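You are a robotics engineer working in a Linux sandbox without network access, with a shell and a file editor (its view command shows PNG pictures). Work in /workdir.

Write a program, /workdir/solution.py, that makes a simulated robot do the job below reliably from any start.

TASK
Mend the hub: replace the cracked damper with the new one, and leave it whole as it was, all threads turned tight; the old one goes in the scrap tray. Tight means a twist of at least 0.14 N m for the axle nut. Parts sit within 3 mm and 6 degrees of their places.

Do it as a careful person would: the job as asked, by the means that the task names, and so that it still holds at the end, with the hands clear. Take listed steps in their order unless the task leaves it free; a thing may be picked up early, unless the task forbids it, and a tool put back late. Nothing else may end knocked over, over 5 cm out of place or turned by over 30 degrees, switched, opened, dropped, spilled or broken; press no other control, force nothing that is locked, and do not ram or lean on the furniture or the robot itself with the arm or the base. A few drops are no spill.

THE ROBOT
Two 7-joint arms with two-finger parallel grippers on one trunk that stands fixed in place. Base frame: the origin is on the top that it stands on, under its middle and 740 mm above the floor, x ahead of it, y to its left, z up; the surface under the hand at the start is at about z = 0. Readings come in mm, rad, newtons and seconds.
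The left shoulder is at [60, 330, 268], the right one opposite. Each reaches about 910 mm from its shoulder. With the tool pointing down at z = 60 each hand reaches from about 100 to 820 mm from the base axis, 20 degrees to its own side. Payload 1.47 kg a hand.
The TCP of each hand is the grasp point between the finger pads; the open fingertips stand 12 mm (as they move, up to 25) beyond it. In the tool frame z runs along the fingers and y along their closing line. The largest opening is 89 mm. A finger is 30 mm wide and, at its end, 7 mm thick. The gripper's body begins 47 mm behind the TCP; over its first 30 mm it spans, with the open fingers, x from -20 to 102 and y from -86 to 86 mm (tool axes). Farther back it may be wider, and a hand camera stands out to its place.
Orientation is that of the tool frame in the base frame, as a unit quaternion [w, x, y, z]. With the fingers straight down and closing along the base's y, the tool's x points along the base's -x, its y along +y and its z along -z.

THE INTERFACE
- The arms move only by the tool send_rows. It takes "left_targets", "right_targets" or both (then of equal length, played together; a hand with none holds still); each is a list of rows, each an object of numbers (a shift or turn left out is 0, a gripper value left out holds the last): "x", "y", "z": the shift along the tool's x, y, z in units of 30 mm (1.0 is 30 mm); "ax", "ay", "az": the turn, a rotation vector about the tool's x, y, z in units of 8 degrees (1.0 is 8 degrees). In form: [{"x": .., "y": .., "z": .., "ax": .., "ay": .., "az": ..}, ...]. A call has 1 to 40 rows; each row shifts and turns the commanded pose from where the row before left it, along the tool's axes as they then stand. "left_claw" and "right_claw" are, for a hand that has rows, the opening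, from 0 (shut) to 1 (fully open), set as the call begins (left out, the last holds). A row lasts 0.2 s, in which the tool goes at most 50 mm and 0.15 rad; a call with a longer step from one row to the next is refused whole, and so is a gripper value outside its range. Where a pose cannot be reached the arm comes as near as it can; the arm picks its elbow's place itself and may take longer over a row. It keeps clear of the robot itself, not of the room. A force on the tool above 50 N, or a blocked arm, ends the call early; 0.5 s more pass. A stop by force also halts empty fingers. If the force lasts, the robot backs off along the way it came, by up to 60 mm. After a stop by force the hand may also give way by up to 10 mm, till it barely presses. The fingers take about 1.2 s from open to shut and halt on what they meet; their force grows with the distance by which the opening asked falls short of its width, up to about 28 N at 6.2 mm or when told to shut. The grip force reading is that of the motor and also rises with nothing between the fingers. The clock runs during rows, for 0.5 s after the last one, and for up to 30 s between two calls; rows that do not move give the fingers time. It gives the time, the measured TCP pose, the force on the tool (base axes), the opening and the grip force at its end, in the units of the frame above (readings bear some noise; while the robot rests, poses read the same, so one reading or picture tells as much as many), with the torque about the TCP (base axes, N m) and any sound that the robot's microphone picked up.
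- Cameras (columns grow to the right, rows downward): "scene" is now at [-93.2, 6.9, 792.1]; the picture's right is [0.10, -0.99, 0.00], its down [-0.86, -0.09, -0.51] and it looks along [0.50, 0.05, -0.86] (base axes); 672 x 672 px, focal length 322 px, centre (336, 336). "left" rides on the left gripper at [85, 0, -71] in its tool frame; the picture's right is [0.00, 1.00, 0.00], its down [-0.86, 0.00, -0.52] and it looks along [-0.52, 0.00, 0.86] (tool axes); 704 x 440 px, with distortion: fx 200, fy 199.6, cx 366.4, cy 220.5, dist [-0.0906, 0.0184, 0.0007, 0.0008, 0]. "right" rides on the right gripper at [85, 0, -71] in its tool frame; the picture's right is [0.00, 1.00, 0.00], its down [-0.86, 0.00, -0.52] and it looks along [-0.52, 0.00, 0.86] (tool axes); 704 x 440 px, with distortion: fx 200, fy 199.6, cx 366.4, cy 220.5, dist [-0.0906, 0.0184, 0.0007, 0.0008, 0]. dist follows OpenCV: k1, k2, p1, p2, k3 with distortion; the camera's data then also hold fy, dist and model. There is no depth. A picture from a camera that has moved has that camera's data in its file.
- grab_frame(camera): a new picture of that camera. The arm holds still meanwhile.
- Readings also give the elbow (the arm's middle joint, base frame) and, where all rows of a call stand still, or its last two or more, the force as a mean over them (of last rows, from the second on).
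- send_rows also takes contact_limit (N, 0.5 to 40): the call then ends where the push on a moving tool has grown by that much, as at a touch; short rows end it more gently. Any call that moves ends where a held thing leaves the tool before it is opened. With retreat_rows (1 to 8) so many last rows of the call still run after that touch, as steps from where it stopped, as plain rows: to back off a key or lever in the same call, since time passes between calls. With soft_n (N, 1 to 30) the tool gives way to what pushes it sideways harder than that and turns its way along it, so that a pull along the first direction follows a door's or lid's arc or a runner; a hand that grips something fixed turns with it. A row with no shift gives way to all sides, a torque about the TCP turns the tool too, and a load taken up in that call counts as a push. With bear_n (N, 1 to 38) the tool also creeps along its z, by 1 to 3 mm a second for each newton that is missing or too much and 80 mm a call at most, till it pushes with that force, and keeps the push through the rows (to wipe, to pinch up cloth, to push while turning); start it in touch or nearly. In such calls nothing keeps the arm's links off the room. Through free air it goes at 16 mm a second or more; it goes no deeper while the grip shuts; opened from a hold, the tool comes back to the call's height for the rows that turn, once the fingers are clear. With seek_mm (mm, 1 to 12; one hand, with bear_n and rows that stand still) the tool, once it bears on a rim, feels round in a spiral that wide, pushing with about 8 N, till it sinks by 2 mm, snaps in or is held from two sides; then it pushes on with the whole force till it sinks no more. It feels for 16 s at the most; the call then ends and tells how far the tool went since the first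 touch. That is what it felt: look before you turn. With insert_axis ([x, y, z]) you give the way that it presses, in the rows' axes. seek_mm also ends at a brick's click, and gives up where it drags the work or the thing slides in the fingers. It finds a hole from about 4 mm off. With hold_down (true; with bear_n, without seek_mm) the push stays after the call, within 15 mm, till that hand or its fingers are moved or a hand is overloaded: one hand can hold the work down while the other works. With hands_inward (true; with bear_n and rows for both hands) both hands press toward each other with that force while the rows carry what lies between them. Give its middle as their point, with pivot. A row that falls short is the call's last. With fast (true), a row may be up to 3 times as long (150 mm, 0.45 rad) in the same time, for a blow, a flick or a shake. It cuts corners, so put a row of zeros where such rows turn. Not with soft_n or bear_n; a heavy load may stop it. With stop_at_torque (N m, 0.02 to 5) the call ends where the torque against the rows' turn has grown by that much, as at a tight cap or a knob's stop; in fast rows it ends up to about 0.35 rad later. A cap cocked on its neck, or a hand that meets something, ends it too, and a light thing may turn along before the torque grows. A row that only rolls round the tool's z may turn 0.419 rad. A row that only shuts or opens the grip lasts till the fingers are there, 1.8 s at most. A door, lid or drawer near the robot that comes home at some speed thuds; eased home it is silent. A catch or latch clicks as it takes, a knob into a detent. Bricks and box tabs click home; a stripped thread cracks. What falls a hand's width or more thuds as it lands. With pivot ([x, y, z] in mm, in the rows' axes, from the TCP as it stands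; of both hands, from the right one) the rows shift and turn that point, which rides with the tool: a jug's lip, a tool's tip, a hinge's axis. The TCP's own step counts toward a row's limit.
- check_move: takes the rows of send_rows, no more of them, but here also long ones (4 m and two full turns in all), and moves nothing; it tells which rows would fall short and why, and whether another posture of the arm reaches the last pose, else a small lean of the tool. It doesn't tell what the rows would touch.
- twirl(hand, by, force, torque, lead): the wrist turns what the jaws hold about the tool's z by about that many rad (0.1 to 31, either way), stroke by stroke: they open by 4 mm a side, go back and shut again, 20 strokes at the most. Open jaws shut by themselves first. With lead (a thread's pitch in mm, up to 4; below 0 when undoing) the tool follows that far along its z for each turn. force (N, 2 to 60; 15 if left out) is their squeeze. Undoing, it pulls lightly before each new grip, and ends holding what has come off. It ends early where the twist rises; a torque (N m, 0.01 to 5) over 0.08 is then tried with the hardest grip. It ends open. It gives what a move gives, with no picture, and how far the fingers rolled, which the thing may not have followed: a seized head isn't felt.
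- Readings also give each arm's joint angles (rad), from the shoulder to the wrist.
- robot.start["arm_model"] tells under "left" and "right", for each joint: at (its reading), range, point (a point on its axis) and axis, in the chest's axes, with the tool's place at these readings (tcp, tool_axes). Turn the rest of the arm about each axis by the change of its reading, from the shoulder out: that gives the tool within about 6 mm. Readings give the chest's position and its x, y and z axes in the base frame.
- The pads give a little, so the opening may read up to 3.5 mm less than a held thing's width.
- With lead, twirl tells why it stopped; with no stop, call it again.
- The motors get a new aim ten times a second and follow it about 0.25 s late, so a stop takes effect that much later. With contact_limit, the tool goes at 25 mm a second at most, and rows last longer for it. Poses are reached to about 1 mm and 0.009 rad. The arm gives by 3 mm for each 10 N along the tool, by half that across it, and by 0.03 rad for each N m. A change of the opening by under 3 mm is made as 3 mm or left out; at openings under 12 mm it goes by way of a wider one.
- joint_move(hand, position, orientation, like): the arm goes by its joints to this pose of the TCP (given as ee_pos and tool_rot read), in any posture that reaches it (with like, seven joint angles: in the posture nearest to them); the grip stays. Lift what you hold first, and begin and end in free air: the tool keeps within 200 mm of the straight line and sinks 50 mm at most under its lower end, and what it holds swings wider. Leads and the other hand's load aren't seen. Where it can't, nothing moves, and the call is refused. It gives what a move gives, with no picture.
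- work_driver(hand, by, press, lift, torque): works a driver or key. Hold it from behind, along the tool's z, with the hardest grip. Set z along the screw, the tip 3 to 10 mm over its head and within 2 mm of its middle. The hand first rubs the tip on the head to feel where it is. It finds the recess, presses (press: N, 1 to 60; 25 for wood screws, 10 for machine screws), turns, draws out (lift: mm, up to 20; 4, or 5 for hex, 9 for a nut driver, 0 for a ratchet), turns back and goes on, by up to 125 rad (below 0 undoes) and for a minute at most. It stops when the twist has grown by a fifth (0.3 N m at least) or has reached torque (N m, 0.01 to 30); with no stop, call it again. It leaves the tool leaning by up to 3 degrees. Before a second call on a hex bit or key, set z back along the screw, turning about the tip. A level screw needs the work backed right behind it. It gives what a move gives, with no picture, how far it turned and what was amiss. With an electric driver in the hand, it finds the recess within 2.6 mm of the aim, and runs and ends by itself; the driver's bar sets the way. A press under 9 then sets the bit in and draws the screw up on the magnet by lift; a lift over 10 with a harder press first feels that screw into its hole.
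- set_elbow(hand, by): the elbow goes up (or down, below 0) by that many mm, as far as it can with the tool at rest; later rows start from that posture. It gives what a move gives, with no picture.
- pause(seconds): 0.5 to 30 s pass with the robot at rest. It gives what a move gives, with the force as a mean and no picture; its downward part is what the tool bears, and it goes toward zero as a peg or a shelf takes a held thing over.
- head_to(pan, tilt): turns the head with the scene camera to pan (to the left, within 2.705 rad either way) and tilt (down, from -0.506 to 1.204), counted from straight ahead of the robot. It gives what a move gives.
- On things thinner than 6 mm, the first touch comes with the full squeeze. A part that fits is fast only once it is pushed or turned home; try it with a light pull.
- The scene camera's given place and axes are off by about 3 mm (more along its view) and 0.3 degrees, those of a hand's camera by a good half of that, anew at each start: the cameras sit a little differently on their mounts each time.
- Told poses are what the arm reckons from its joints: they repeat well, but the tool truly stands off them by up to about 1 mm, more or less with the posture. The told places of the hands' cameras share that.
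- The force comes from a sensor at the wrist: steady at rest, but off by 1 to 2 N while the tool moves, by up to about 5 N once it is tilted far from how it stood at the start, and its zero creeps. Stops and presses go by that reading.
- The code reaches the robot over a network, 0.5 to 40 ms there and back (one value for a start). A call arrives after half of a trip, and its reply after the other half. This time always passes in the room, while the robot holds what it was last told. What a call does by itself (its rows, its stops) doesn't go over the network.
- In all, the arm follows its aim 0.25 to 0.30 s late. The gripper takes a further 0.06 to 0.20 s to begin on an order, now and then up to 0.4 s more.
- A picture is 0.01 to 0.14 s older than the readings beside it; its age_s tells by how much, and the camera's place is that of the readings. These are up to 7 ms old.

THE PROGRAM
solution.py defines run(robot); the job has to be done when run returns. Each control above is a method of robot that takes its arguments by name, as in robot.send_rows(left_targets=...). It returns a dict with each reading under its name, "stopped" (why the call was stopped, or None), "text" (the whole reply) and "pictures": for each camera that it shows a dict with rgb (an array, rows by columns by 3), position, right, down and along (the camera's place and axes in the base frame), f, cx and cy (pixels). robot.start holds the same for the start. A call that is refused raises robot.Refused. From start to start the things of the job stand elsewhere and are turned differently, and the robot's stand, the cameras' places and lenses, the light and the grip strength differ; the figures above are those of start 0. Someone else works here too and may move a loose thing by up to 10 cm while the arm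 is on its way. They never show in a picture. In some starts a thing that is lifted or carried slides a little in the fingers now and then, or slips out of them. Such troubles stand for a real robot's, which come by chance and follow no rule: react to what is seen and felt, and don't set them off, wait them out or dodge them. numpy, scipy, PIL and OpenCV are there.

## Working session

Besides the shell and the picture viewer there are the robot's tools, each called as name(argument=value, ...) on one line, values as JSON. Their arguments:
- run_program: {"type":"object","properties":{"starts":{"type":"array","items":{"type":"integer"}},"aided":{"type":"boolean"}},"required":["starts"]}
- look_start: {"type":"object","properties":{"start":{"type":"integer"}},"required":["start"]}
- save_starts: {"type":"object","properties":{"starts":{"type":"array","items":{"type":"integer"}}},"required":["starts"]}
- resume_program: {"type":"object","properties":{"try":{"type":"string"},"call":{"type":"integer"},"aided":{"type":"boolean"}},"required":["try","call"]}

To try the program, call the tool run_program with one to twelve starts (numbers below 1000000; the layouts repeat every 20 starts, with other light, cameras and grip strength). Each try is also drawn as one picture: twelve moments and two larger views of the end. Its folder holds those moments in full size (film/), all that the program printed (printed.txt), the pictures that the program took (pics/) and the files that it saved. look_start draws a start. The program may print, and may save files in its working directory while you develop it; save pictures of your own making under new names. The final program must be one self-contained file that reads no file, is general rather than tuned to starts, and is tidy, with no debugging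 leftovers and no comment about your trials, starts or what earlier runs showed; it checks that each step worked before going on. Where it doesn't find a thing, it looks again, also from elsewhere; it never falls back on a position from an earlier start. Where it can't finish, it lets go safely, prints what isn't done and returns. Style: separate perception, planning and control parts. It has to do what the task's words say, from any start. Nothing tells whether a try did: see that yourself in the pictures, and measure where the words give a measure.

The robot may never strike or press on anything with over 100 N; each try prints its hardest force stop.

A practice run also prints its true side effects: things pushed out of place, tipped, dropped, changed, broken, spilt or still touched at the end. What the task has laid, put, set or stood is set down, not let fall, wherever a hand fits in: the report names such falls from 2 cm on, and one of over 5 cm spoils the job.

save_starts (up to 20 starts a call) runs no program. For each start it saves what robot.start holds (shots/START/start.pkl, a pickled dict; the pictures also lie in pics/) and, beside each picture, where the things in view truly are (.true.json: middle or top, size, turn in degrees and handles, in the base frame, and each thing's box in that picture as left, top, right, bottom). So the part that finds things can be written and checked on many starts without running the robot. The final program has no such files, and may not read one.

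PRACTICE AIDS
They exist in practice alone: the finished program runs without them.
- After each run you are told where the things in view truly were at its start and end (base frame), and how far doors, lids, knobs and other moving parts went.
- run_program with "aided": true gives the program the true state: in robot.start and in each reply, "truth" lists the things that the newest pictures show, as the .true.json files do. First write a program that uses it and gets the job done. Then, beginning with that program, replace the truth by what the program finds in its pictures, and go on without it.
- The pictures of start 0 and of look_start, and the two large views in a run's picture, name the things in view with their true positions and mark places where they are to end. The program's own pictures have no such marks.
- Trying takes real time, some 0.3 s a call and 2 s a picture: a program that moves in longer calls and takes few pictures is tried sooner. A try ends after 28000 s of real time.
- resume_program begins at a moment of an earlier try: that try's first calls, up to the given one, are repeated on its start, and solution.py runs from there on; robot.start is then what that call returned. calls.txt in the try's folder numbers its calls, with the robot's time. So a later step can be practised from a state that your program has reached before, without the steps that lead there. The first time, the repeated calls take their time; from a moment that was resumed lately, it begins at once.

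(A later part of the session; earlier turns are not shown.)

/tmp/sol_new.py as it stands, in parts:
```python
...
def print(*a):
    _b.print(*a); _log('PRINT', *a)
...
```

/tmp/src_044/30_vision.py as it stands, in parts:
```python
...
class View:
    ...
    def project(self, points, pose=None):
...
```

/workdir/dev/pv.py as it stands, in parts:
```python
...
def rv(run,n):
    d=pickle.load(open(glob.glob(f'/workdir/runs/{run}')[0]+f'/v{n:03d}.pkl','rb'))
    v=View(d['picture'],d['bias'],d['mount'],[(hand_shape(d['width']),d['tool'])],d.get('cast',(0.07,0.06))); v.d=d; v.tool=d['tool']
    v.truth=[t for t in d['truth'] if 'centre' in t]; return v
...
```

run_program(starts=[82,83,84,85,86,87,88,89,90,91,92,93])

```text
start 82: the program ran to its end; ended at 678 s after 207 calls; force stops 0; side effects: none; picture: runs/044_start82/film.png
truly, at the start (base frame, mm): damper middle [241.0, -15.0, 24.0], turned -30.0 degrees; damper middle [312.0, -177.0, 100.0], turned 45.0 degrees; damper middle [256.0, -177.0, 100.0], turned 135.0 degrees; sprocket carrier middle [284.0, -205.0, 119.0], turned -90.0 degrees; axle collar middle [284.0, -205.0, 156.0], turned -90.0 degrees; axle washer middle [284.0, -205.0, 166.0], turned -90.0 degrees; axle nut middle [284.0, -205.0, 174.0], turned -90.0 degrees; scrap tray top [372.0, 125.0, 16.0], turned -90.0 degrees; hub leaflet middle [631.0, -403.0, 133.0], turned -93.0 degrees; scrap tray middle [372.0, 125.0, 26.0], turned -90.0 degrees; wheel hub middle [284.0, -205.0, 98.0], turned -90.0 degrees; hub board middle [352.0, -205.0, 10.0], turned -90.0 degrees
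truly, at the end (base frame, mm): damper middle [312.0, -177.0, 100.0], turned 45.0 degrees; damper middle [255.0, -177.0, 100.0], turned 136.0 degrees; sprocket carrier middle [283.0, -206.0, 119.0], turned -89.0 degrees; axle collar middle [284.0, -206.0, 156.0], turned -109.0 degrees; axle washer middle [284.0, -206.0, 166.0], turned -89.0 degrees; axle nut middle [284.0, -205.0, 174.0], turned 9.0 degrees; cracked damper middle [375.0, 125.0, 28.0], turned -90.0 degrees; scrap tray top [372.0, 125.0, 16.0], turned -90.0 degrees; blue work t-shirt middle [318.0, 343.0, 43.0], its own corners (two of the hem, then the upper outer ends) [[435.0, 309.0, 2.0], [365.0, 450.0, 2.0], [314.0, 421.0, 9.0], [343.0, 301.0, 1.0]], the middle of its top edge [251.0, 447.0, 5.0], 12% lying open; red bullet plug middle [152.0, 566.0, 6.0], turned 180.0 degrees; wheel hub middle [284.0, -205.0, 98.0], turned -90.0 degrees; hub leaflet middle [631.0, -403.0, 133.0], turned -93.0 degrees; hub board middle [352.0, -205.0, 10.0], turned -90.0 degrees

start 83: the program ran to its end; ended at 694 s after 212 calls; force stops 0; side effects: none; picture: runs/044_start83/film.png
truly, at the start (base frame, mm): damper middle [267.0, -70.0, 24.0], turned -116.0 degrees; damper middle [206.0, -177.0, 100.0], turned 135.0 degrees; sprocket carrier middle [234.0, -205.0, 119.0], turned -90.0 degrees; axle collar middle [234.0, -205.0, 156.0], turned -90.0 degrees; axle washer middle [234.0, -205.0, 166.0], turned -90.0 degrees; axle nut middle [234.0, -205.0, 174.0], turned -90.0 degrees; scrap tray top [322.0, 125.0, 16.0], turned -90.0 degrees; hub leaflet middle [580.0, -457.0, 133.0], turned -88.0 degrees; wheel hub middle [234.0, -205.0, 98.0], turned -90.0 degrees; scrap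 tray middle [322.0, 125.0, 26.0], turned -90.0 degrees; hub board middle [302.0, -205.0, 10.0], turned -90.0 degrees
truly, at the end (base frame, mm): damper middle [262.0, -177.0, 100.0], turned 45.0 degrees; damper middle [206.0, -177.0, 100.0], turned 135.0 degrees; sprocket carrier middle [234.0, -205.0, 119.0], turned -90.0 degrees; axle collar middle [234.0, -206.0, 156.0], turned -85.0 degrees; axle washer middle [235.0, -204.0, 166.0], turned -91.0 degrees; axle nut middle [234.0, -205.0, 174.0], turned 21.0 degrees; cracked damper middle [322.0, 125.0, 28.0], turned -90.0 degrees; scrap tray top [322.0, 125.0, 16.0], turned -90.0 degrees; blue work t-shirt middle [268.0, 343.0, 43.0], its own corners (two of the hem, then the upper outer ends) [[385.0, 309.0, 2.0], [314.0, 451.0, 2.0], [264.0, 421.0, 9.0], [293.0, 301.0, 1.0]], the middle of its top edge [201.0, 447.0, 5.0], 12% lying open; hub leaflet middle [580.0, -457.0, 133.0], turned -88.0 degrees; wheel hub middle [234.0, -205.0, 98.0], turned -90.0 degrees; red bullet plug middle [102.0, 566.0, 6.0], turned -180.0 degrees; hub board middle [302.0, -205.0, 10.0], turned -90.0 degrees

start 84: the program ran to its end; ended at 864 s after 273 calls; force stops 0; side effects: none; picture: runs/044_start84/film.png
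truly, at the start (base frame, mm): damper middle [169.0, -70.0, 24.0], turned 136.0 degrees; sprocket carrier middle [234.0, -205.0, 119.0], turned -90.0 degrees; axle collar middle [234.0, -205.0, 156.0], turned -90.0 degrees; axle washer middle [234.0, -205.0, 166.0], turned -90.0 degrees; axle nut middle [234.0, -205.0, 174.0], turned -90.0 degrees; scrap tray top [322.0, 125.0, 16.0], turned -90.0 degrees; scrap tray middle [322.0, 125.0, 26.0], turned -90.0 degrees; wheel hub middle [234.0, -205.0, 98.0], turned -90.0 degrees; hub board middle [302.0, -205.0, 10.0], turned -90.0 degrees; hub leaflet middle [577.0, -513.0, 133.0], turned -91.0 degrees
truly, at the end (base frame, mm): damper middle [263.0, -176.0, 100.0], turned 45.0 degrees; damper middle [205.0, -176.0, 100.0], turned 135.0 degrees; sprocket carrier middle [233.0, -205.0, 119.0], turned -90.0 degrees; axle collar middle [234.0, -204.0, 156.0], turned -143.0 degrees; axle washer middle [234.0, -205.0, 166.0], turned -124.0 degrees; axle nut middle [234.0, -205.0, 174.0], turned -174.0 degrees; cracked damper middle [323.0, 125.0, 28.0], turned -90.0 degrees; scrap tray top [322.0, 125.0, 16.0], turned -90.0 degrees; blue work t-shirt middle [268.0, 343.0, 43.0], its own corners (two of the hem, then the upper outer ends) [[385.0, 309.0, 2.0], [314.0, 451.0, 2.0], [264.0, 421.0, 9.0], [293.0, 301.0, 1.0]], the middle of its top edge [201.0, 447.0, 5.0], 12% lying open; hub leaflet middle [577.0, -513.0, 133.0], turned -91.0 degrees; wheel hub middle [234.0, -205.0, 98.0], turned -90.0 degrees; red bullet plug middle [102.0, 566.0, 6.0], turned -180.0 degrees; hub board middle [302.0, -205.0, 10.0], turned -90.0 degrees
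Mishap: the axle nut slipped out of the fingers.
Mishap: the sprocket carrier slipped out of the fingers.
Mishap: the fingers did not close well on the axle nut.

start 85: the program ran to its end; ended at 737 s after 231 calls; force stops 0; side effects: none; picture: runs/044_start85/film.png
truly, at the start (base frame, mm): damper middle [267.0, -24.0, 24.0], turned -61.0 degrees; damper middle [256.0, -127.0, 100.0], turned 135.0 degrees; sprocket carrier middle [284.0, -155.0, 119.0], turned -90.0 degrees; axle collar middle [284.0, -155.0, 156.0], turned -90.0 degrees; axle washer middle [284.0, -155.0, 166.0], turned -90.0 degrees; axle nut middle [284.0, -155.0, 174.0], turned -90.0 degrees; scrap tray top [372.0, 175.0, 16.0], turned -90.0 degrees; wheel hub middle [284.0, -155.0, 98.0], turned -90.0 degrees; scrap tray middle [372.0, 175.0, 26.0], turned -90.0 degrees; hub board middle [352.0, -155.0, 10.0], turned -90.0 degrees
truly, at the end (base frame, mm): damper middle [312.0, -127.0, 100.0], turned 45.0 degrees; damper middle [255.0, -127.0, 100.0], turned 136.0 degrees; sprocket carrier middle [284.0, -156.0, 119.0], turned -89.0 degrees; axle collar middle [285.0, -155.0, 156.0], turned -82.0 degrees; axle washer middle [285.0, -156.0, 166.0], turned -122.0 degrees; axle nut middle [284.0, -155.0, 174.0], turned 16.0 degrees; cracked damper middle [376.0, 175.0, 28.0], turned -90.0 degrees; scrap tray top [372.0, 175.0, 16.0], turned -90.0 degrees; blue work t-shirt middle [318.0, 393.0, 43.0], its own corners (two of the hem, then the upper outer ends) [[434.0, 359.0, 2.0], [364.0, 501.0, 2.0], [314.0, 471.0, 9.0], [343.0, 351.0, 1.0]], the middle of its top edge [251.0, 497.0, 5.0], 12% lying open; red bullet plug middle [152.0, 616.0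, 6.0], turned -180.0 degrees; hub leaflet middle [631.0, -504.0, 133.0], turned -90.0 degrees; wheel hub middle [284.0, -155.0, 98.0], turned -90.0 degrees; scrap tray middle [372.0, 175.0, 26.0], turned -90.0 degrees; hub board middle [352.0, -155.0, 10.0], turned -90.0 degrees
Mishap: the sprocket carrier slipped out of the fingers.

start 86: the program ran to its end; ended at 703 s after 209 calls; force stops 0; side effects: none; picture: runs/044_start86/film.png
truly, at the start (base frame, mm): damper middle [205.0, 72.0, 24.0], turned 16.0 degrees; sprocket carrier middle [234.0, -105.0, 119.0], turned -90.0 degrees; axle collar middle [234.0, -105.0, 156.0], turned -90.0 degrees; axle washer middle [234.0, -105.0, 166.0], turned -90.0 degrees; axle nut middle [234.0, -105.0, 174.0], turned -90.0 degrees; scrap tray top [322.0, 225.0, 16.0], turned -90.0 degrees; hub leaflet middle [581.0, -439.0, 133.0], turned -89.0 degrees; wheel hub middle [234.0, -105.0, 98.0], turned -90.0 degrees; hub board middle [302.0, -105.0, 10.0], turned -90.0 degrees; scrap tray middle [322.0, 225.0, 26.0], turned -90.0 degrees
truly, at the end (base frame, mm): damper middle [262.0, -133.0, 100.0], turned -45.0 degrees; damper middle [262.0, -77.0, 100.0], turned 45.0 degrees; damper middle [206.0, -77.0, 100.0], turned 135.0 degrees; sprocket carrier middle [234.0, -106.0, 119.0], turned -89.0 degrees; axle collar middle [235.0, -105.0, 156.0], turned -98.0 degrees; axle washer middle [235.0, -106.0, 166.0], turned -90.0 degrees; axle nut middle [234.0, -105.0, 174.0], turned -23.0 degrees; cracked damper middle [325.0, 225.0, 28.0], turned -90.0 degrees; scrap tray top [322.0, 225.0, 16.0], turned -90.0 degrees; blue work t-shirt middle [268.0, 443.0, 43.0], its own corners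 (two of the hem, then the upper outer ends) [[384.0, 409.0, 2.0], [314.0, 551.0, 2.0], [264.0, 521.0, 9.0], [293.0, 401.0, 1.0]], the middle of its top edge [201.0, 547.0, 5.0], 12% lying open; hub leaflet middle [581.0, -439.0, 133.0], turned -89.0 degrees; scrap tray middle [322.0, 225.0, 26.0], turned -90.0 degrees; red bullet plug middle [102.0, 666.0, 6.0], turned -180.0 degrees

start 87: the program ran to its end; ended at 688 s after 213 calls; force stops 0; side effects: none; picture: runs/044_start87/film.png
truly, at the start (base frame, mm): damper middle [266.0, 50.0, 24.0], turned 126.0 degrees; sprocket carrier middle [234.0, -155.0, 119.0], turned -90.0 degrees; axle collar middle [234.0, -155.0, 156.0], turned -90.0 degrees; axle washer middle [234.0, -155.0, 166.0], turned -90.0 degrees; axle nut middle [234.0, -155.0, 174.0], turned -90.0 degrees; scrap tray top [322.0, 175.0, 16.0], turned -90.0 degrees; scrap tray middle [322.0, 175.0, 26.0], turned -90.0 degrees; wheel hub middle [234.0, -155.0, 98.0], turned -90.0 degrees; hub board middle [302.0, -155.0, 10.0], turned -90.0 degrees
truly, at the end (base frame, mm): damper middle [263.0, -183.0, 100.0], turned -45.0 degrees; damper middle [262.0, -127.0, 100.0], turned 45.0 degrees; damper middle [205.0, -126.0, 100.0], turned 136.0 degrees; sprocket carrier middle [234.0, -155.0, 119.0], turned -89.0 degrees; axle collar middle [235.0, -155.0, 156.0], turned -96.0 degrees; axle washer middle [235.0, -155.0, 166.0], turned -90.0 degrees; axle nut middle [234.0, -155.0, 174.0], turned 38.0 degrees; cracked damper middle [326.0, 175.0, 28.0], turned -90.0 degrees; scrap tray top [322.0, 175.0, 16.0], turned -90.0 degrees; blue work t-shirt middle [268.0, 393.0, 43.0], its own corners (two of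 the hem, then the upper outer ends) [[385.0, 359.0, 2.0], [315.0, 500.0, 2.0], [264.0, 471.0, 9.0], [293.0, 351.0, 1.0]], the middle of its top edge [201.0, 497.0, 5.0], 12% lying open; hub leaflet middle [570.0, -457.0, 133.0], turned -91.0 degrees; red bullet plug middle [102.0, 616.0, 6.0], turned 180.0 degrees; wheel hub middle [234.0, -155.0, 98.0], turned -90.0 degrees; scrap tray middle [322.0, 175.0, 26.0], turned -90.0 degrees; hub board middle [302.0, -155.0, 10.0], turned -90.0 degrees

start 88: the program ran to its end; ended at 686 s after 207 calls; force stops 0; side effects: none; picture: runs/044_start88/film.png
truly, at the start (base frame, mm): damper middle [321.0, 88.0, 24.0], turned 70.0 degrees; sprocket carrier middle [234.0, -105.0, 119.0], turned -90.0 degrees; axle collar middle [234.0, -105.0, 156.0], turned -90.0 degrees; axle washer middle [234.0, -105.0, 166.0], turned -90.0 degrees; axle nut middle [234.0, -105.0, 174.0], turned -90.0 degrees; scrap tray top [322.0, 225.0, 16.0], turned -90.0 degrees; wheel hub middle [234.0, -105.0, 98.0], turned -90.0 degrees; hub board middle [302.0, -105.0, 10.0], turned -90.0 degrees; scrap tray middle [322.0, 225.0, 26.0], turned -90.0 degrees; hub leaflet middle [578.0, -419.0, 133.0], turned -94.0 degrees
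truly, at the end (base frame, mm): damper middle [263.0, -133.0, 100.0], turned -45.0 degrees; damper middle [262.0, -76.0, 100.0], turned 45.0 degrees; damper middle [205.0, -77.0, 100.0], turned 136.0 degrees; sprocket carrier middle [234.0, -105.0, 119.0], turned -89.0 degrees; axle collar middle [234.0, -106.0, 156.0], turned -141.0 degrees; axle washer middle [234.0, -106.0, 166.0], turned -60.0 degrees; axle nut middle [234.0, -105.0, 174.0], turned -21.0 degrees; cracked damper middle [324.0, 225.0, 28.0], turned -90.0 degrees; scrap tray top [322.0, 225.0, 16.0], turned -90.0 degrees; blue work t-shirt middle [268.0, 443.0, 43.0], its own corners (two of the hem, then the upper outer ends) [[385.0, 409.0, 2.0], [315.0, 550.0, 2.0], [264.0, 521.0, 9.0], [293.0, 401.0, 1.0]], the middle of its top edge [201.0, 547.0, 5.0], 12% lying open; hub leaflet middle [578.0, -419.0, 133.0], turned -94.0 degrees; scrap tray middle [322.0, 225.0, 26.0], turned -90.0 degrees; red bullet plug middle [102.0, 666.0, 6.0], turned 180.0 degrees

start 89: the program ran to its end; ended at 685 s after 208 calls; force stops 0; side effects: none; picture: runs/044_start89/film.png
truly, at the start (base frame, mm): damper middle [221.0, 16.0, 24.0], turned -79.0 degrees; damper middle [206.0, -127.0, 100.0], turned 135.0 degrees; sprocket carrier middle [234.0, -155.0, 119.0], turned -90.0 degrees; axle collar middle [234.0, -155.0, 156.0], turned -90.0 degrees; axle washer middle [234.0, -155.0, 166.0], turned -90.0 degrees; axle nut middle [234.0, -155.0, 174.0], turned -90.0 degrees; scrap tray top [322.0, 175.0, 16.0], turned -90.0 degrees; wheel hub middle [234.0, -155.0, 98.0], turned -90.0 degrees; scrap tray middle [322.0, 175.0, 26.0], turned -90.0 degrees; hub board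 middle [302.0, -155.0, 10.0], turned -90.0 degrees; hub leaflet middle [589.0, -402.0, 133.0], turned -89.0 degrees
truly, at the end (base frame, mm): damper middle [262.0, -183.0, 100.0], turned -45.0 degrees; damper middle [262.0, -127.0, 100.0], turned 45.0 degrees; damper middle [205.0, -127.0, 100.0], turned 135.0 degrees; sprocket carrier middle [234.0, -156.0, 119.0], turned -89.0 degrees; axle collar middle [234.0, -154.0, 156.0], turned -37.0 degrees; axle washer middle [233.0, -155.0, 166.0], turned -90.0 degrees; axle nut middle [234.0, -155.0, 174.0], turned -21.0 degrees; cracked damper middle [325.0, 175.0, 28.0], turned -90.0 degrees; scrap tray top [322.0, 175.0, 16.0], turned -90.0 degrees; blue work t-shirt middle [268.0, 393.0, 43.0], its own corners (two of the hem, then the upper outer ends) [[384.0, 359.0, 2.0], [314.0, 501.0, 2.0], [264.0, 471.0, 9.0], [293.0, 351.0, 1.0]], the middle of its top edge [201.0, 497.0, 5.0], 12% lying open; hub leaflet middle [589.0, -402.0, 133.0], turned -89.0 degrees; yellow bullet plug middle [174.0, 616.0, 6.0], turned -180.0 degrees; green bullet plug middle [210.0, 646.0, 6.0], turned -180.0 degrees; red bullet plug middle [102.0, 616.0, 6.0], turned -180.0 degrees; scrap tray middle [322.0, 175.0, 26.0], turned -90.0 degrees; wheel hub middle [234.0, -155.0, 98.0], turned -90.0 degrees

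start 90: the program ran to its end; ended at 766 s after 243 calls; force stops 0; side effects: none; picture: runs/044_start90/film.png
truly, at the start (base frame, mm): damper middle [275.0, 111.0, 24.0], turned -131.0 degrees; sprocket carrier middle [234.0, -55.0, 119.0], turned -90.0 degrees; axle collar middle [234.0, -55.0, 156.0], turned -90.0 degrees; axle washer middle [234.0, -55.0, 166.0], turned -90.0 degrees; axle nut middle [234.0, -55.0, 174.0], turned -90.0 degrees; scrap tray top [322.0, 275.0, 16.0], turned -90.0 degrees; wheel hub middle [234.0, -55.0, 98.0], turned -90.0 degrees; hub board middle [302.0, -55.0, 10.0], turned -90.0 degrees; scrap tray middle [322.0, 275.0, 26.0], turned -90.0 degrees; hub leaflet middle [591.0, -360.0, 133.0], turned -90.0 degrees
truly, at the end (base frame, mm): damper middle [263.0, -83.0, 100.0], turned -45.0 degrees; damper middle [262.0, -27.0, 100.0], turned 45.0 degrees; damper middle [206.0, -27.0, 100.0], turned 135.0 degrees; sprocket carrier middle [235.0, -55.0, 119.0], turned -90.0 degrees; axle collar middle [235.0, -55.0, 156.0], turned -97.0 degrees; axle washer middle [234.0, -55.0, 166.0], turned -120.0 degrees; axle nut middle [234.0, -55.0, 174.0], turned 121.0 degrees; cracked damper middle [321.0, 276.0, 28.0], turned -93.0 degrees; scrap tray top [322.0, 275.0, 16.0], turned -90.0 degrees; blue work t-shirt middle [268.0, 493.0, 43.0], its own corners (two of the hem, then the upper outer ends) [[384.0, 459.0, 2.0], [314.0, 601.0, 2.0], [264.0, 571.0, 9.0], [293.0, 451.0, 1.0]], the middle of its top edge [201.0, 597.0, 5.0], 12% lying open; scrap tray middle [322.0, 275.0, 26.0], turned -90.0 degrees; hub leaflet middle [591.0, -360.0, 133.0], turned -90.0 degrees; yellow bullet plug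 middle [174.0, 716.0, 6.0], turned -180.0 degrees; green bullet plug middle [210.0, 746.0, 6.0], turned -180.0 degrees
Mishap: the collar slipped out of the fingers.
Mishap: the fingers met something on the way down to the washer.

start 91: the program ran to its end; ended at 689 s after 209 calls; force stops 0; side effects: none; picture: runs/044_start91/film.png
truly, at the start (base frame, mm): damper middle [340.0, 15.0, 24.0], turned -80.0 degrees; sprocket carrier middle [284.0, -155.0, 119.0], turned -90.0 degrees; axle collar middle [284.0, -155.0, 156.0], turned -90.0 degrees; axle washer middle [284.0, -155.0, 166.0], turned -90.0 degrees; axle nut middle [284.0, -155.0, 174.0], turned -90.0 degrees; scrap tray top [372.0, 175.0, 16.0], turned -90.0 degrees; scrap tray middle [372.0, 175.0, 26.0], turned -90.0 degrees; wheel hub middle [284.0, -155.0, 98.0], turned -90.0 degrees; hub board middle [352.0, -155.0, 10.0], turned -90.0 degrees
truly, at the end (base frame, mm): damper middle [312.0, -183.0, 100.0], turned -45.0 degrees; damper middle [312.0, -127.0, 100.0], turned 45.0 degrees; damper middle [255.0, -127.0, 100.0], turned 135.0 degrees; sprocket carrier middle [284.0, -155.0, 119.0], turned -90.0 degrees; axle collar middle [285.0, -155.0, 156.0], turned -92.0 degrees; axle washer middle [284.0, -155.0, 166.0], turned -90.0 degrees; axle nut middle [284.0, -155.0, 174.0], turned 37.0 degrees; cracked damper middle [371.0, 178.0, 28.0], turned -91.0 degrees; scrap tray top [372.0, 175.0, 16.0], turned -90.0 degrees; blue work t-shirt middle [318.0, 393.0, 43.0], its own corners (two of the hem, then the upper outer ends) [[435.0, 359.0, 2.0], [365.0, 500.0, 2.0], [314.0, 471.0, 9.0], [343.0, 351.0, 1.0]], the middle of its top edge [251.0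, 497.0, 5.0], 12% lying open; yellow bullet plug middle [224.0, 616.0, 6.0], turned 180.0 degrees; green bullet plug middle [260.0, 646.0, 6.0], turned 180.0 degrees; red bullet plug middle [152.0, 616.0, 6.0], turned 180.0 degrees; hub leaflet middle [639.0, -450.0, 133.0], turned -90.0 degrees; wheel hub middle [284.0, -155.0, 98.0], turned -90.0 degrees; scrap tray middle [372.0, 175.0, 26.0], turned -90.0 degrees

start 92: the program ran to its end; ended at 706 s after 211 calls; force stops 0; side effects: none; picture: runs/044_start92/film.png
truly, at the start (base frame, mm): damper middle [323.0, 34.0, 24.0], turned 98.0 degrees; damper middle [206.0, -77.0, 100.0], turned 135.0 degrees; sprocket carrier middle [234.0, -105.0, 119.0], turned -90.0 degrees; axle collar middle [234.0, -105.0, 156.0], turned -90.0 degrees; axle washer middle [234.0, -105.0, 166.0], turned -90.0 degrees; axle nut middle [234.0, -105.0, 174.0], turned -90.0 degrees; scrap tray top [250.0, 138.0, 16.0], turned 91.0 degrees; wheel hub middle [234.0, -105.0, 98.0], turned -90.0 degrees; hub board middle [302.0, -105.0, 10.0], turned -90.0 degrees; scrap tray middle [250.0, 138.0, 26.0], turned 91.0 degrees; hub leaflet middle [583.0, -436.0, 133.0], turned -88.0 degrees
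truly, at the end (base frame, mm): damper middle [263.0, -133.0, 100.0], turned -45.0 degrees; damper middle [205.0, -77.0, 100.0], turned 136.0 degrees; sprocket carrier middle [234.0, -106.0, 119.0], turned -89.0 degrees; axle collar middle [234.0, -106.0, 156.0], turned -96.0 degrees; axle washer middle [234.0, -106.0, 166.0], turned -89.0 degrees; axle nut middle [234.0, -105.0, 174.0], turned -56.0 degrees; cracked damper middle [253.0, 138.0, 28.0], turned -90.0 degrees; scrap tray top [250.0, 138.0, 16.0], turned 91.0 degrees; blue work t-shirt middle [268.0, 443.0, 43.0], its own corners (two of the hem, then the upper outer ends) [[384.0, 409.0, 2.0], [314.0, 551.0, 2.0], [264.0, 521.0, 9.0], [293.0, 401.0, 1.0]], the middle of its top edge [201.0, 547.0, 5.0], 12% lying open; hub leaflet middle [583.0, -436.0, 133.0], turned -88.0 degrees; red bullet plug middle [102.0, 666.0, 6.0], turned -180.0 degrees

start 93: the program ran to its end; ended at 705 s after 213 calls; force stops 0; side effects: none; picture: runs/044_start93/film.png
truly, at the start (base frame, mm): damper middle [292.0, 67.0, 24.0], turned 124.0 degrees; damper middle [256.0, -127.0, 100.0], turned 135.0 degrees; sprocket carrier middle [284.0, -155.0, 119.0], turned -90.0 degrees; axle collar middle [284.0, -155.0, 156.0], turned -90.0 degrees; axle washer middle [284.0, -155.0, 166.0], turned -90.0 degrees; axle nut middle [284.0, -155.0, 174.0], turned -90.0 degrees; scrap tray top [372.0, 175.0, 16.0], turned -90.0 degrees; scrap tray middle [372.0, 175.0, 26.0], turned -90.0 degrees; wheel hub middle [284.0, -155.0, 98.0], turned -90.0 degrees; hub board middle [352.0, -155.0, 10.0], turned -90.0 degrees; blue work t-shirt middle [318.0, 393.0, 43.0], its own corners (two of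 the hem, then the upper outer ends) [[435.0, 359.0, 2.0], [365.0, 500.0, 2.0], [314.0, 471.0, 9.0], [343.0, 351.0, 1.0]], the middle of its top edge [251.0, 497.0, 5.0], 12% lying open
truly, at the end (base frame, mm): damper middle [313.0, -183.0, 100.0], turned -45.0 degrees; damper middle [312.0, -127.0, 100.0], turned 45.0 degrees; damper middle [255.0, -127.0, 100.0], turned 136.0 degrees; sprocket carrier middle [285.0, -155.0, 119.0], turned -89.0 degrees; axle collar middle [284.0, -155.0, 156.0], turned -96.0 degrees; axle washer middle [283.0, -156.0, 166.0], turned -89.0 degrees; axle nut middle [284.0, -155.0, 174.0], turned 37.0 degrees; cracked damper middle [375.0, 177.0, 28.0], turned -91.0 degrees; scrap tray top [372.0, 175.0, 16.0], turned -90.0 degrees; blue work t-shirt middle [318.0, 393.0, 43.0], its own corners (two of the hem, then the upper outer ends) [[435.0, 359.0, 2.0], [365.0, 500.0, 2.0], [314.0, 471.0, 9.0], [343.0, 351.0, 1.0]], the middle of its top edge [251.0, 497.0, 5.0], 12% lying open; hub leaflet middle [617.0, -404.0, 133.0], turned -90.0 degrees; red bullet plug middle [152.0, 616.0, 6.0], turned 180.0 degrees; wheel hub middle [284.0, -155.0, 98.0], turned -90.0 degrees; scrap tray middle [372.0, 175.0, 26.0], turned -90.0 degrees; hub board middle [352.0, -155.0, 10.0], turned -90.0 degrees
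```

View /workdir/runs/044_start84/film.png

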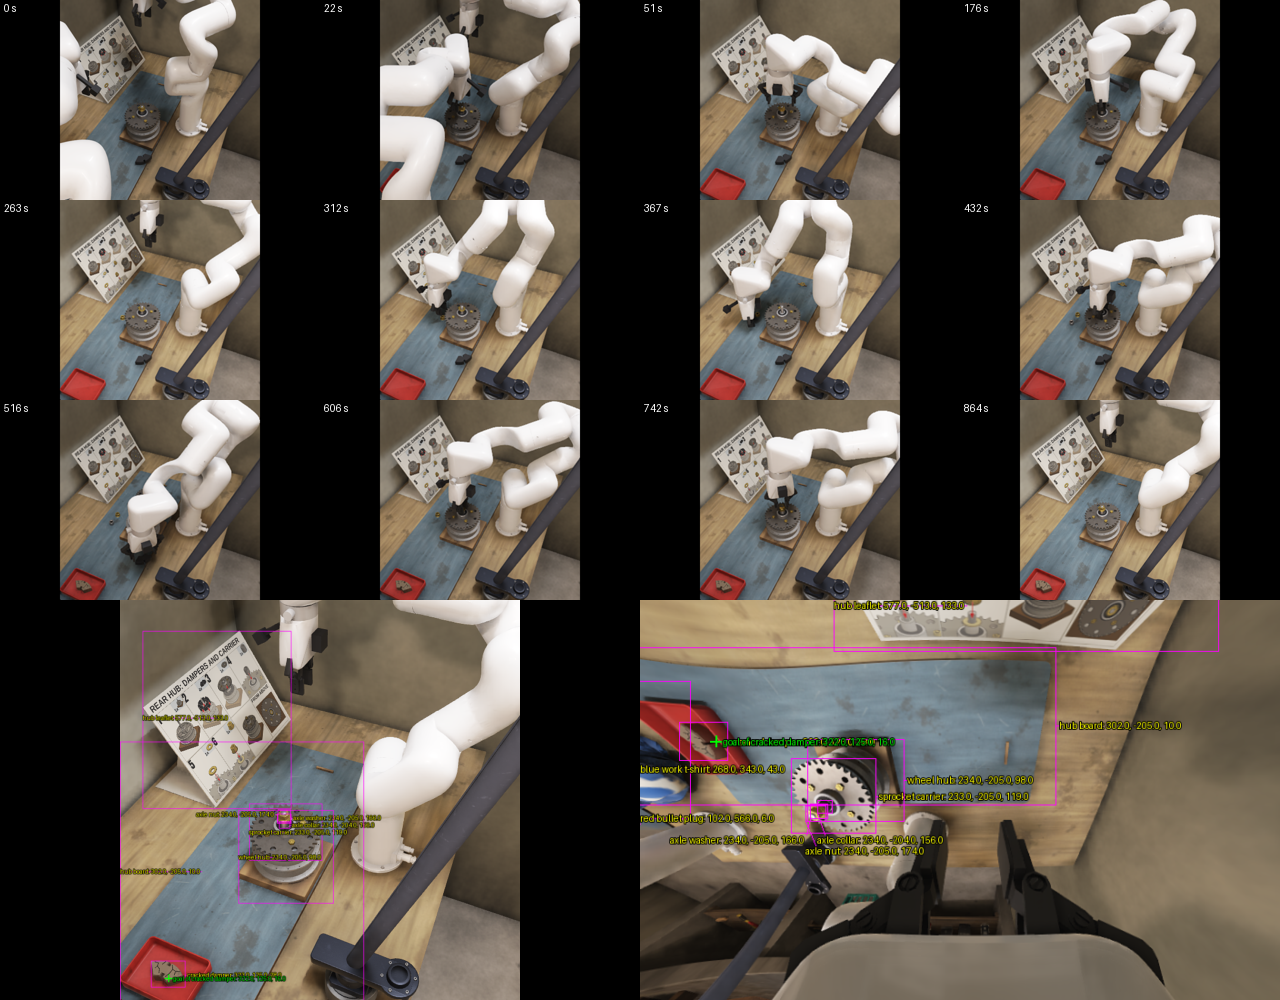

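View /workdir/runs/044_start90/film.png

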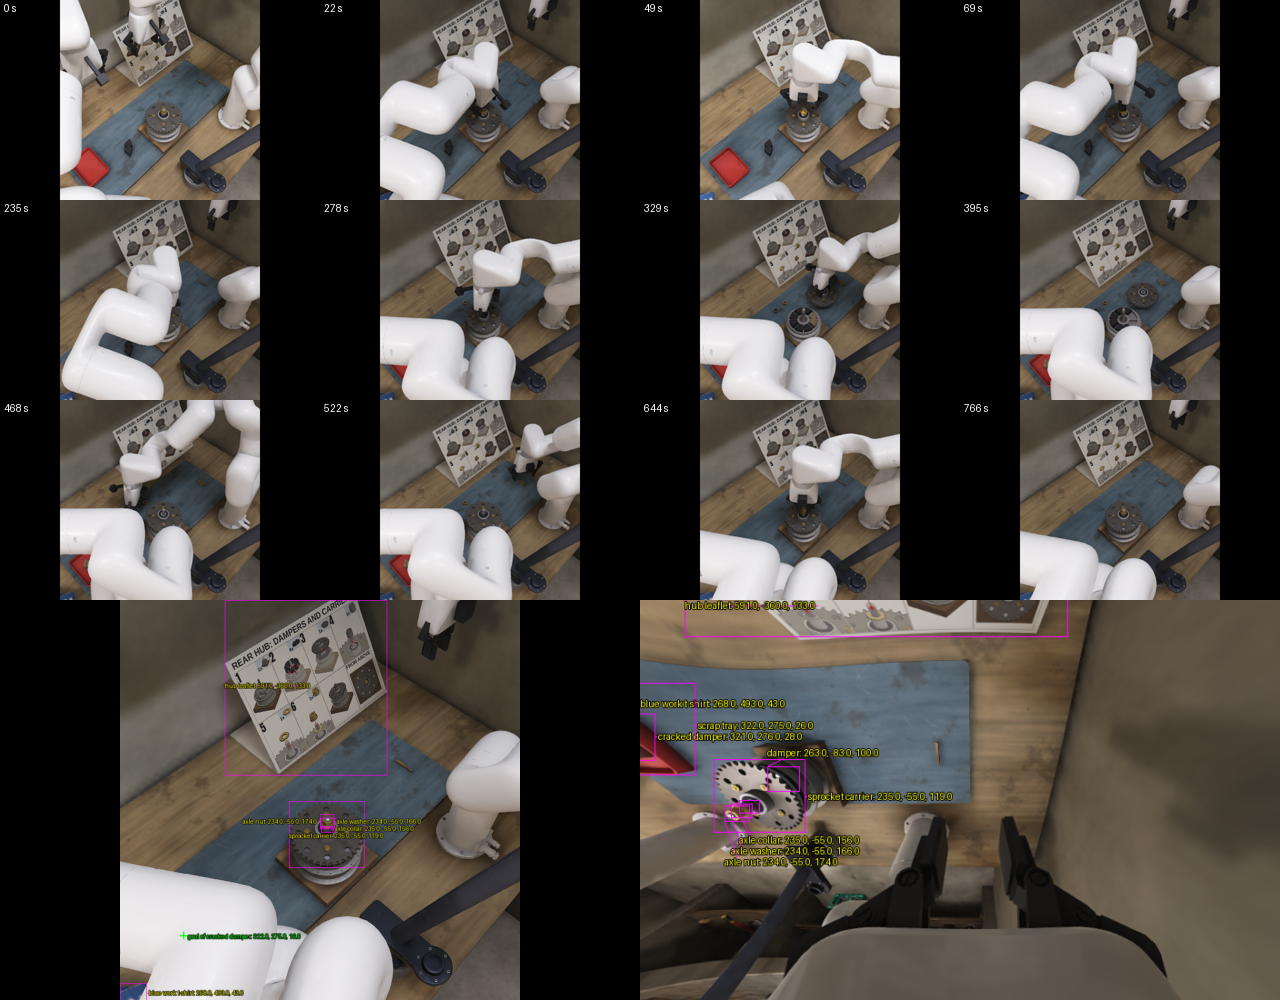

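```bash
cd /workdir; ls runs/044_start84; grep -n -i "twirl" runs/044_start84/calls.txt | cut -c1-260; for s in 82 83 84 85 86 87 88 89 90 91 92 93; do echo $s $(grep -i twirl runs/044_start$s/calls.txt | tail -1 | cut -c1-220); done
```

```text
calls.txt
film
film.png
pics
printed.txt
solution.py
30:30 118.3 s twirl
33:33 176.1 s twirl
36:36 233.0 s twirl
39:39 248.9 s twirl
257:257 742.2 s twirl
260:260 797.4 s twirl
263:263 848.6 s twirl
82 197 663.1 s twirl
83 202 677.3 s twirl
84 263 848.6 s twirl
85 221 722.2 s twirl
86 198 685.7 s twirl
87 203 672.6 s twirl
88 196 669.1 s twirl
89 198 670.1 s twirl
90 233 750.6 s twirl
91 199 673.5 s twirl
92 200 690.1 s twirl
93 202 689.2 s twirl
```

```bash
cd /workdir; cat dev/t21.py; cat dev/ed.py; grep -n -v "   \. " runs/040_start61/log.txt | sed -n '60,140p' | cut -c1-220
```

```text
import os
os.environ['OMP_NUM_THREADS']=os.environ['OPENBLAS_NUM_THREADS']='1'
exec(open('/workdir/dev/pv.py').read()); cv2.setNumThreads(1)
PARTS={p.name:p for p in (NUT,WASHER,COLLAR,CARRIER,NEW_DAMPER,OLD_DAMPER,TRAY,REST)}
TN={'axle nut':'axle nut','washer':'axle washer','collar':'axle collar','sprocket carrier':'sprocket carrier','new damper':'damper','cracked damper':'cracked damper'}
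SH=[np.array([60,-330,268.]),np.array([60,330,268.])]
def bench(d):
    b=Bench(d['hub'],SH); b.places={PARTS[n]:q for n,q in d['places'].items()}; b.full_pockets=[POCKETS[i] for i in d['full']]; return b
def truth(vs,part,b):
    for v in vs:
        for t in v.truth:
            if t['name']==TN[part.name] and not (part is NEW_DAMPER and any(np.linalg.norm(NEW_DAMPER.middle(b.hub@q)-t['centre'])<4 for q in b.full_pockets)): return t
def job(f):
    d=pickle.load(open(f,'rb')); run=f.split('/')[-2]; part=PARTS[d['part']]; b=bench(d['bench']); t0=time.time()
    if 'fields' in d:
        v=rv(run,d['view']); t=truth([v],part,b)
        if t is None or (part is CARRIER and t['tilt']>90 and len(CARRIER.attitudes)==1): return None
        s=suspects(v,part,b.landings(part,d['fields'][0][0]),b.things())
        e=[np.linalg.norm((part.middle(p)-t['centre'])[:2]) for p in s]; ok=bool(e) and e[0]<25
        return ok,f"{run[2:3]}_{run[9:]} v{d['view']} {part.name[:9]} true {t['centre']} t{t['tilt']} far {np.linalg.norm(d['fields'][0][0][:2,3]-t['centre'][:2]):.0f} err {[round(x) for x in e[:5]]} m {[(round(merit([v.without(b.things())],part,p,b.things()),2),round(float(contrast(v,part,p)),2)) for p in s[:3]]}",time.time()-t0,part.name
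    vs=[rv(run,n) for n in d['views']]; t=truth(vs,part,b); p=locate(vs,part,d['suspect'],b.things())
    near=t is not None and np.linalg.norm((part.middle(d['suspect'])-t['centre'])[:2])<30
    if p is None: ok=not near; txt='None'
    else:
        e=np.linalg.norm(part.middle(p)-t['centre']) if t else 99; dt=abs(tilt(p)-t['tilt']) if t else 99
        if part in (WASHER,COLLAR) and t: dt=min(dt,abs(180-tilt(p)-t['tilt']))
        ok=e<3 and dt<6; txt=f"{part.middle(p).round()} t{tilt(p):.0f} e {e:.1f} m {merit(vs,part,p,b.things()):.2f}"
    return ok,f"{run[2:3]}_{run[9:]} v{d['views'][-1]} {part.name[:9]} true {t and t['centre']} t{t and t['tilt']} near {near} -> {txt}",time.time()-t0,part.name
if __name__=='__main__':
    from multiprocessing import Pool
    import collections
    fs=sorted(glob.glob('/workdir/runs/'+sys.argv[1])); seen=collections.Counter(); keep=[]
    for f in fs:
        k=(f.split('/')[-2],pickle.load(open(f,'rb'))['part']); seen[k]+=1
        if seen[k]<=int(sys.argv[2]): keep.append(f)
    with Pool(2) as P: R=[r for r in P.map(job,keep,1) if r]
    for ok,txt,dt,n in R:
        if not ok or len(sys.argv)>3: print('ok ' if ok else 'BAD',txt)
    print(sum(r[0] for r in R),'of',len(R),{n[:7]:round(np.mean([r[2] for r in R if r[3]==n]),1) for n in {r[3] for r in R}})
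import os; os.chdir('/workdir')
def sub(f, a, b, n=1):
    s=open(f).read(); assert s.count(a)>=1, (f,a); assert n!=1 or s.count(a)==1,(f,a,s.count(a)); open(f,'w').write(s.replace(a,b))
def between(f, a, b, new):
    s=open(f).read(); i=s.index(a); j=s.index(b,i) if b else len(s); open(f,'w').write(s[:i]+new+s[j:])
g,p,v,l,c,j,d=['src/10_geometry.py','src/20_parts.py','src/30_vision.py','src/40_planning.py','src/50_control.py','src/60_job.py','dev/debug.py']
108:[302] look 22 right (275.2,-488.6,62.6 h-150.1 t0.4)
110:[309] look 23 right (275.3,-488.6,62.8 h90.2 t0.2)
111:[309] locate washer lead [ 275. -488.   14.] (275.3,-488.2,12.4 h-1.0 t0.0) mid [ 275.3 -488.2   13.6] up [-0. -0.  1.] tilt 0 m 0.91 TRUE 276,-488,12/13 h-117 t0 1s
112:[309] plan (275.3,-488.2,12.4 h-1.0 t0.0) ('right', '(275.3,-488.2,36.7 h-1.0 t0.0)', 28.0, 2.83)
114:[313] look 24 right (274.7,-488.4,81.9 h-0.8 t0.3)
115:[313] find washer near (275.3,-488.2,12.4 h-1.0 t0.0) 30 -> (275.1,-488.1,12.3 h-0.8 t0.0) m 0.93 tint [0.16 0.66] TRUE 276,-488,12/13 h-117 t0
117:[314] look 25 right (275.0,-489.1,74.3 h-0.7 t0.2)
118:[314] find washer near (275.1,-488.1,12.3 h-0.8 t0.0) 30 -> (275.2,-488.2,12.3 h-0.8 t0.0) m 0.93 tint [0.17 0.66] TRUE 276,-488,12/13 h-117 t0
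123:[320] look 26 right (281.0,-538.1,85.3 h-0.1 t0.2)
124:[320] held washer exp (281.0,-538.1,60.0 h-0.3 t0.4) -> (281.2,-537.0,60.0 h-0.3 t0.4) m 0.75 TRUE 282,-537,60/61 h-117 t0
125:[320] find washer rest near (280.9,-537.6,12.0 h-0.1 t0.0) 30 -> (281.4,-535.7,12.0 h-0.4 t0.0) m 0.77 tint [0.18 0.24] 
130:[327] look 27 right (281.0,-536.7,90.0 h-0.1 t0.2)
131:[327] find washer near (281.4,-535.7,19.0 h-0.4 t0.0) 30 -> (281.4,-536.0,19.1 h-0.2 t0.0) m 0.94 tint [0.16 0.65] TRUE 282,-535,19/20 h-117 t0
132:[327] ===== take off the collar
133:[327] saved state at call 86 step 3
134:[327] plan (233.8,-205.6,147.0 h-0.1 t0.0) ('right', '(233.8,-205.6,176.1 h29.9 t0.0)', 22.0, 0.77)
136:[331] look 28 right (233.5,-205.5,219.6 h30.0 t0.3)
137:[331] hub True (233.5,-205.6,0.0 h-0.1 t0.0) m 0.64 [([234.0, -205.0], -90.0)]
138:[331] confirm collar near (233.5,-205.6,147.0 h-0.1 t0.0) -> (233.6,-205.6,147.0 h-0.1 t0.0) m 0.63 tint [0.03 0.06] TRUE 234,-205,147/156 h-90 t0
140:[332] look 29 right (233.4,-205.7,212.3 h30.0 t0.3)
141:[332] hub True (233.7,-205.5,0.0 h-0.1 t0.0) m 0.63 [([234.0, -205.0], -90.0)]
142:[332] confirm collar near (233.7,-205.5,147.0 h-0.1 t0.0) -> (233.7,-205.6,147.0 h-0.1 t0.0) m 0.57 tint [0.04 0.08] TRUE 234,-205,147/156 h-90 t0
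147:[342] look 30 right (391.9,-190.0,61.3 h30.0 t0.1)
148:[342] held collar exp (392.0,-190.0,32.5 h-0.1 t0.2) -> (391.9,-189.2,32.5 h-4.1 t0.2) m 0.56 TRUE 392,-188,32/41 h-82 t0
153:[347] look 31 right (391.4,-190.9,85.9 h34.1 t0.2)
154:[347] find collar near (392.5,-189.9,12.0 h-0.1 t0.0) 30 -> (392.2,-189.6,12.0 h-0.2 t0.0) m 0.74 tint [0.01 0.03] TRUE 393,-189,12/21 h-78 t0
155:[347] ===== take off the sprocket carrier
156:[347] saved state at call 100 step 4
157:[347] plan (233.7,-205.5,92.0 h-0.1 t0.0) ('right', '(233.7,-205.5,155.3 h-0.1 t0.0)', 47.5, 0.35)
159:[350] look 32 right (232.8,-205.8,199.5 h-0.1 t0.2)
160:[350] hub True (233.5,-205.7,0.0 h-0.1 t0.0) m 0.63 [([234.0, -205.0], -90.0)]
161:[350] confirm sprocket carrier near (233.5,-205.7,92.0 h-0.1 t0.0) -> (233.5,-205.7,92.0 h0.1 t0.0) m 0.69 tint [0.03 0.05] TRUE 234,-205,92/119 h-90 t0
163:[351] look 33 right (233.0,-205.9,192.0 h0.0 t0.2)
164:[351] hub True (233.7,-205.5,0.0 h-0.1 t0.0) m 0.61 [([234.0, -205.0], -90.0)]
165:[351] confirm sprocket carrier near (233.7,-205.5,92.0 h0.1 t0.0) -> (233.7,-205.4,92.1 h0.1 t0.0) m 0.67 tint [0.03 0.06] TRUE 234,-205,92/119 h-90 t0
170:[361] FORCED DROP sprocket carrier (259.7,-300.1,198.5 h-0.0 t0.3)
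172:[362] PRINT Mishap: the sprocket carrier slipped out of the fingers.
175:[368] look 34 left (233.8,-119.1,225.5 h-90.0 t0.2)
176:[368] hub False (233.5,-205.7,0.0 h0.0 t0.0) m 0.75 [([234.0, -205.0], -90.0)]
177:[368] ===== take off the sprocket carrier
178:[368] saved state at call 112 step 4
179:[368] saved state at call 112 step 4
182:[374] look 35 right (303.6,-347.6,224.4 h-0.1 t0.2)
183:[374] suspects sprocket carrier 0 [] TRUE 273,-450,12/40 h99 t180 10s
185:[384] look 36 right (233.4,-315.4,224.1 h0.0 t0.2)
186:[384] suspects sprocket carrier 2 ['(225.7,-331.3,62.1 h176.9 t59.6)'] TRUE 273,-450,12/40 h99 t180 10s
188:[396] look 37 right (202.4,-331.5,225.3 h-0.1 t0.3)
190:[401] look 38 right (201.8,-330.9,264.6 h-150.1 t0.4)
192:[409] look 39 right (201.6,-331.4,304.3 h120.1 t0.3)
193:[409] locate sprocket carrier lead [ 202. -331.   76.] None  TRUE 273,-450,12/40 h99 t180 6s
196:[419] look 40 right (277.1,-177.8,322.4 h30.3 t0.1)
198:[423] look 41 right (277.4,-178.3,322.9 h150.0 t0.3)
200:[430] look 42 right (277.0,-178.0,322.3 h-90.0 t0.5)
201:[430] locate sprocket carrier lead [ 277. -178.  172.] None  TRUE 273,-450,12/40 h99 t180 4s
203:[437] look 43 right (434.4,-314.8,226.1 h0.3 t0.1)
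204:[437] suspects sprocket carrier 3 ['(275.9,-272.2,140.6 h166.1 t24.9)'] TRUE 273,-450,12/40 h99 t180 10s
206:[449] look 44 right (263.8,-271.9,286.3 h30.3 t0.1)
208:[452] look 45 right (264.1,-271.7,285.9 h-89.8 t0.1)
210:[456] look 46 right (263.9,-271.6,286.0 h152.2 t0.1)
211:[456] locate sprocket carrier lead [ 264. -272.  166.] None  TRUE 273,-450,12/40 h99 t180 5s
213:[467] look 47 right (398.3,-418.0,223.8 h-27.9 t0.3)
215:[471] look 48 right (397.0,-418.9,223.5 h91.5 t0.0)
217:[478] look 49 right (397.1,-418.5,223.9 h-149.0 t0.2)
218:[478] locate sprocket carrier lead [ 393. -422.   74.] None  TRUE 273,-450,12/40 h99 t180 3s
220:[487] look 50 right (264.3,-244.8,286.5 h31.2 t0.2)
222:[491] look 51 right (264.4,-244.6,286.8 h-89.5 t0.3)
224:[498] look 52 right (264.3,-244.7,286.6 h150.8 t0.3)
225:[498] locate sprocket carrier lead [ 265. -245.  166.] None  TRUE 273,-450,12/40 h99 t180 5s
228:[510] look 53 right (218.3,-541.2,225.2 h-60.3 t0.4)
229:[510] suspects sprocket carrier 2 ['(212.0,-548.7,61.0 h-76.5 t69.0)'] TRUE 273,-450,12/40 h99 t180 11s
231:[522] look 54 right (186.2,-548.8,223.6 h-60.1 t0.5)
233:[526] look 55 right (186.5,-548.7,223.1 h-179.9 t0.3)
235:[532] look 56 right (186.5,-548.8,223.5 h60.3 t0.1)
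236:[532] locate sprocket carrier lead [ 186. -549.   71.] None  TRUE 273,-450,12/40 h99 t180 4s
238:[540] look 57 right (186.0,-579.2,223.4 h-59.8 t0.0)
240:[544] look 58 right (186.1,-578.8,223.4 h-179.8 t0.2)
242:[550] look 59 right (186.3,-578.3,222.8 h60.3 t0.0)
243:[550] locate sprocket carrier lead [ 186. -579.   71.] None  TRUE 273,-450,12/40 h99 t180 6s
245:[560] look 60 right (429.3,-530.0,224.4 h-30.0 t0.2)
246:[560] suspects sprocket carrier 0 [] TRUE 273,-450,12/40 h99 t180 12s
248:[575] look 61 right (218.8,-68.9,224.8 h60.1 t0.3)
```

```bash
cd /workdir; cat dev/pv.py; cat > dev/t50.py <<'E'
exec(open('/workdir/dev/t21.py').read().split("if __n"+"ame__")[0])
ims=[]
for n in (47,48,53,54,55,56):
    v=rv('040_start61',n); c=v.project([[273,-450,45]])[0]; r=110
    im=cv2.getRectSubPix(v.rgb.astype(np.float32),(2*r,2*r),tuple(map(float,c)))
    ims.append(cv2.resize(np.clip(im*1.3,0,255),(480,480),interpolation=cv2.INTER_CUBIC))
out=np.vstack([np.hstack(ims[:3]),np.hstack(ims[3:])]); cv2.imwrite('pics/m.png',np.clip(out,0,255)[...,::-1].astype(np.uint8))
print([t for t in rv('040_start61',47).truth if 'carrier' in t['name']])
E
python3 dev/t50.py
```

```text
import pickle, json, sys, glob, time
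for f in sorted(glob.glob('/workdir/src/*.py')): exec(open(f).read())
np.set_printoptions(precision=2,suppress=True,linewidth=180)
def load(f):
    r=pickle.load(open('/workdir/runs/'+f+'.pkl','rb')); return View(list(r['pictures'].values())[0])
def draw(view,items,size=50,zoom=6,dots=True):
    c=view.project(apply(items[0][1],items[0][0].corners.mean(0))).round().astype(int)
    M=np.array([[zoom,0,(size-c[0])*zoom],[0,zoom,(size-c[1])*zoom]],float)
    im=cv2.warpAffine(view.rgb,M,(2*size*zoom,2*size*zoom),flags=cv2.INTER_CUBIC)
    im=(255*np.clip(im/ max(60,np.percentile(im,99)),0,1)**0.75).astype(np.uint8)
    for it in items if dots else ():
        for p in view.outline(*it)[1]:
            cv2.circle(im,tuple(int(v) for v in np.round(M[:,:2]@p+M[:,2])),1,(255,0,255),-1)
    return im
def grid(ims,cols,out='/workdir/pics/m.png',size=None):
    size=size or ims[0].shape[0]
    ims=[cv2.resize(i,(size,size),interpolation=cv2.INTER_AREA) for i in ims]
    ims+= [np.zeros_like(ims[0])]*(-len(ims)%cols)
    cv2.imwrite(out,np.vstack([np.hstack(ims[i:i+cols]) for i in range(0,len(ims),cols)])[:,:,::-1])
def ps(p): return f'({p[0,3]:.1f},{p[1,3]:.1f},{p[2,3]:.1f} h{heading(p):.1f} t{tilt(p):.1f})'
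def rv(run,n):
    d=pickle.load(open(glob.glob(f'/workdir/runs/{run}')[0]+f'/v{n:03d}.pkl','rb'))
    v=View(d['picture'],d['bias'],d['mount'],[(hand_shape(d['width']),d['tool'])],d.get('cast',(0.07,0.06))); v.d=d; v.tool=d['tool']
    v.truth=[t for t in d['truth'] if 'centre' in t]; return v
def T(v,name,near=None):
    ts=[t for t in v.truth if t['name']==name]
    if not ts: return None
    t=ts[0] if near is None else min(ts,key=lambda t:np.linalg.norm(np.array(t['centre'])-near[:3,3]))
    return upright(t['centre'][0],t['centre'][1],t['foot_top_z'][0],t['yaw'])
[{'name': 'sprocket carrier', 'centre': [273.0, -450.0, 40.0], 'size': [152.0, 152.0, 55.0], 'yaw': 99.0, 'tilt': 180, 'foot_top_z': [12.0, 67.0]}]
```

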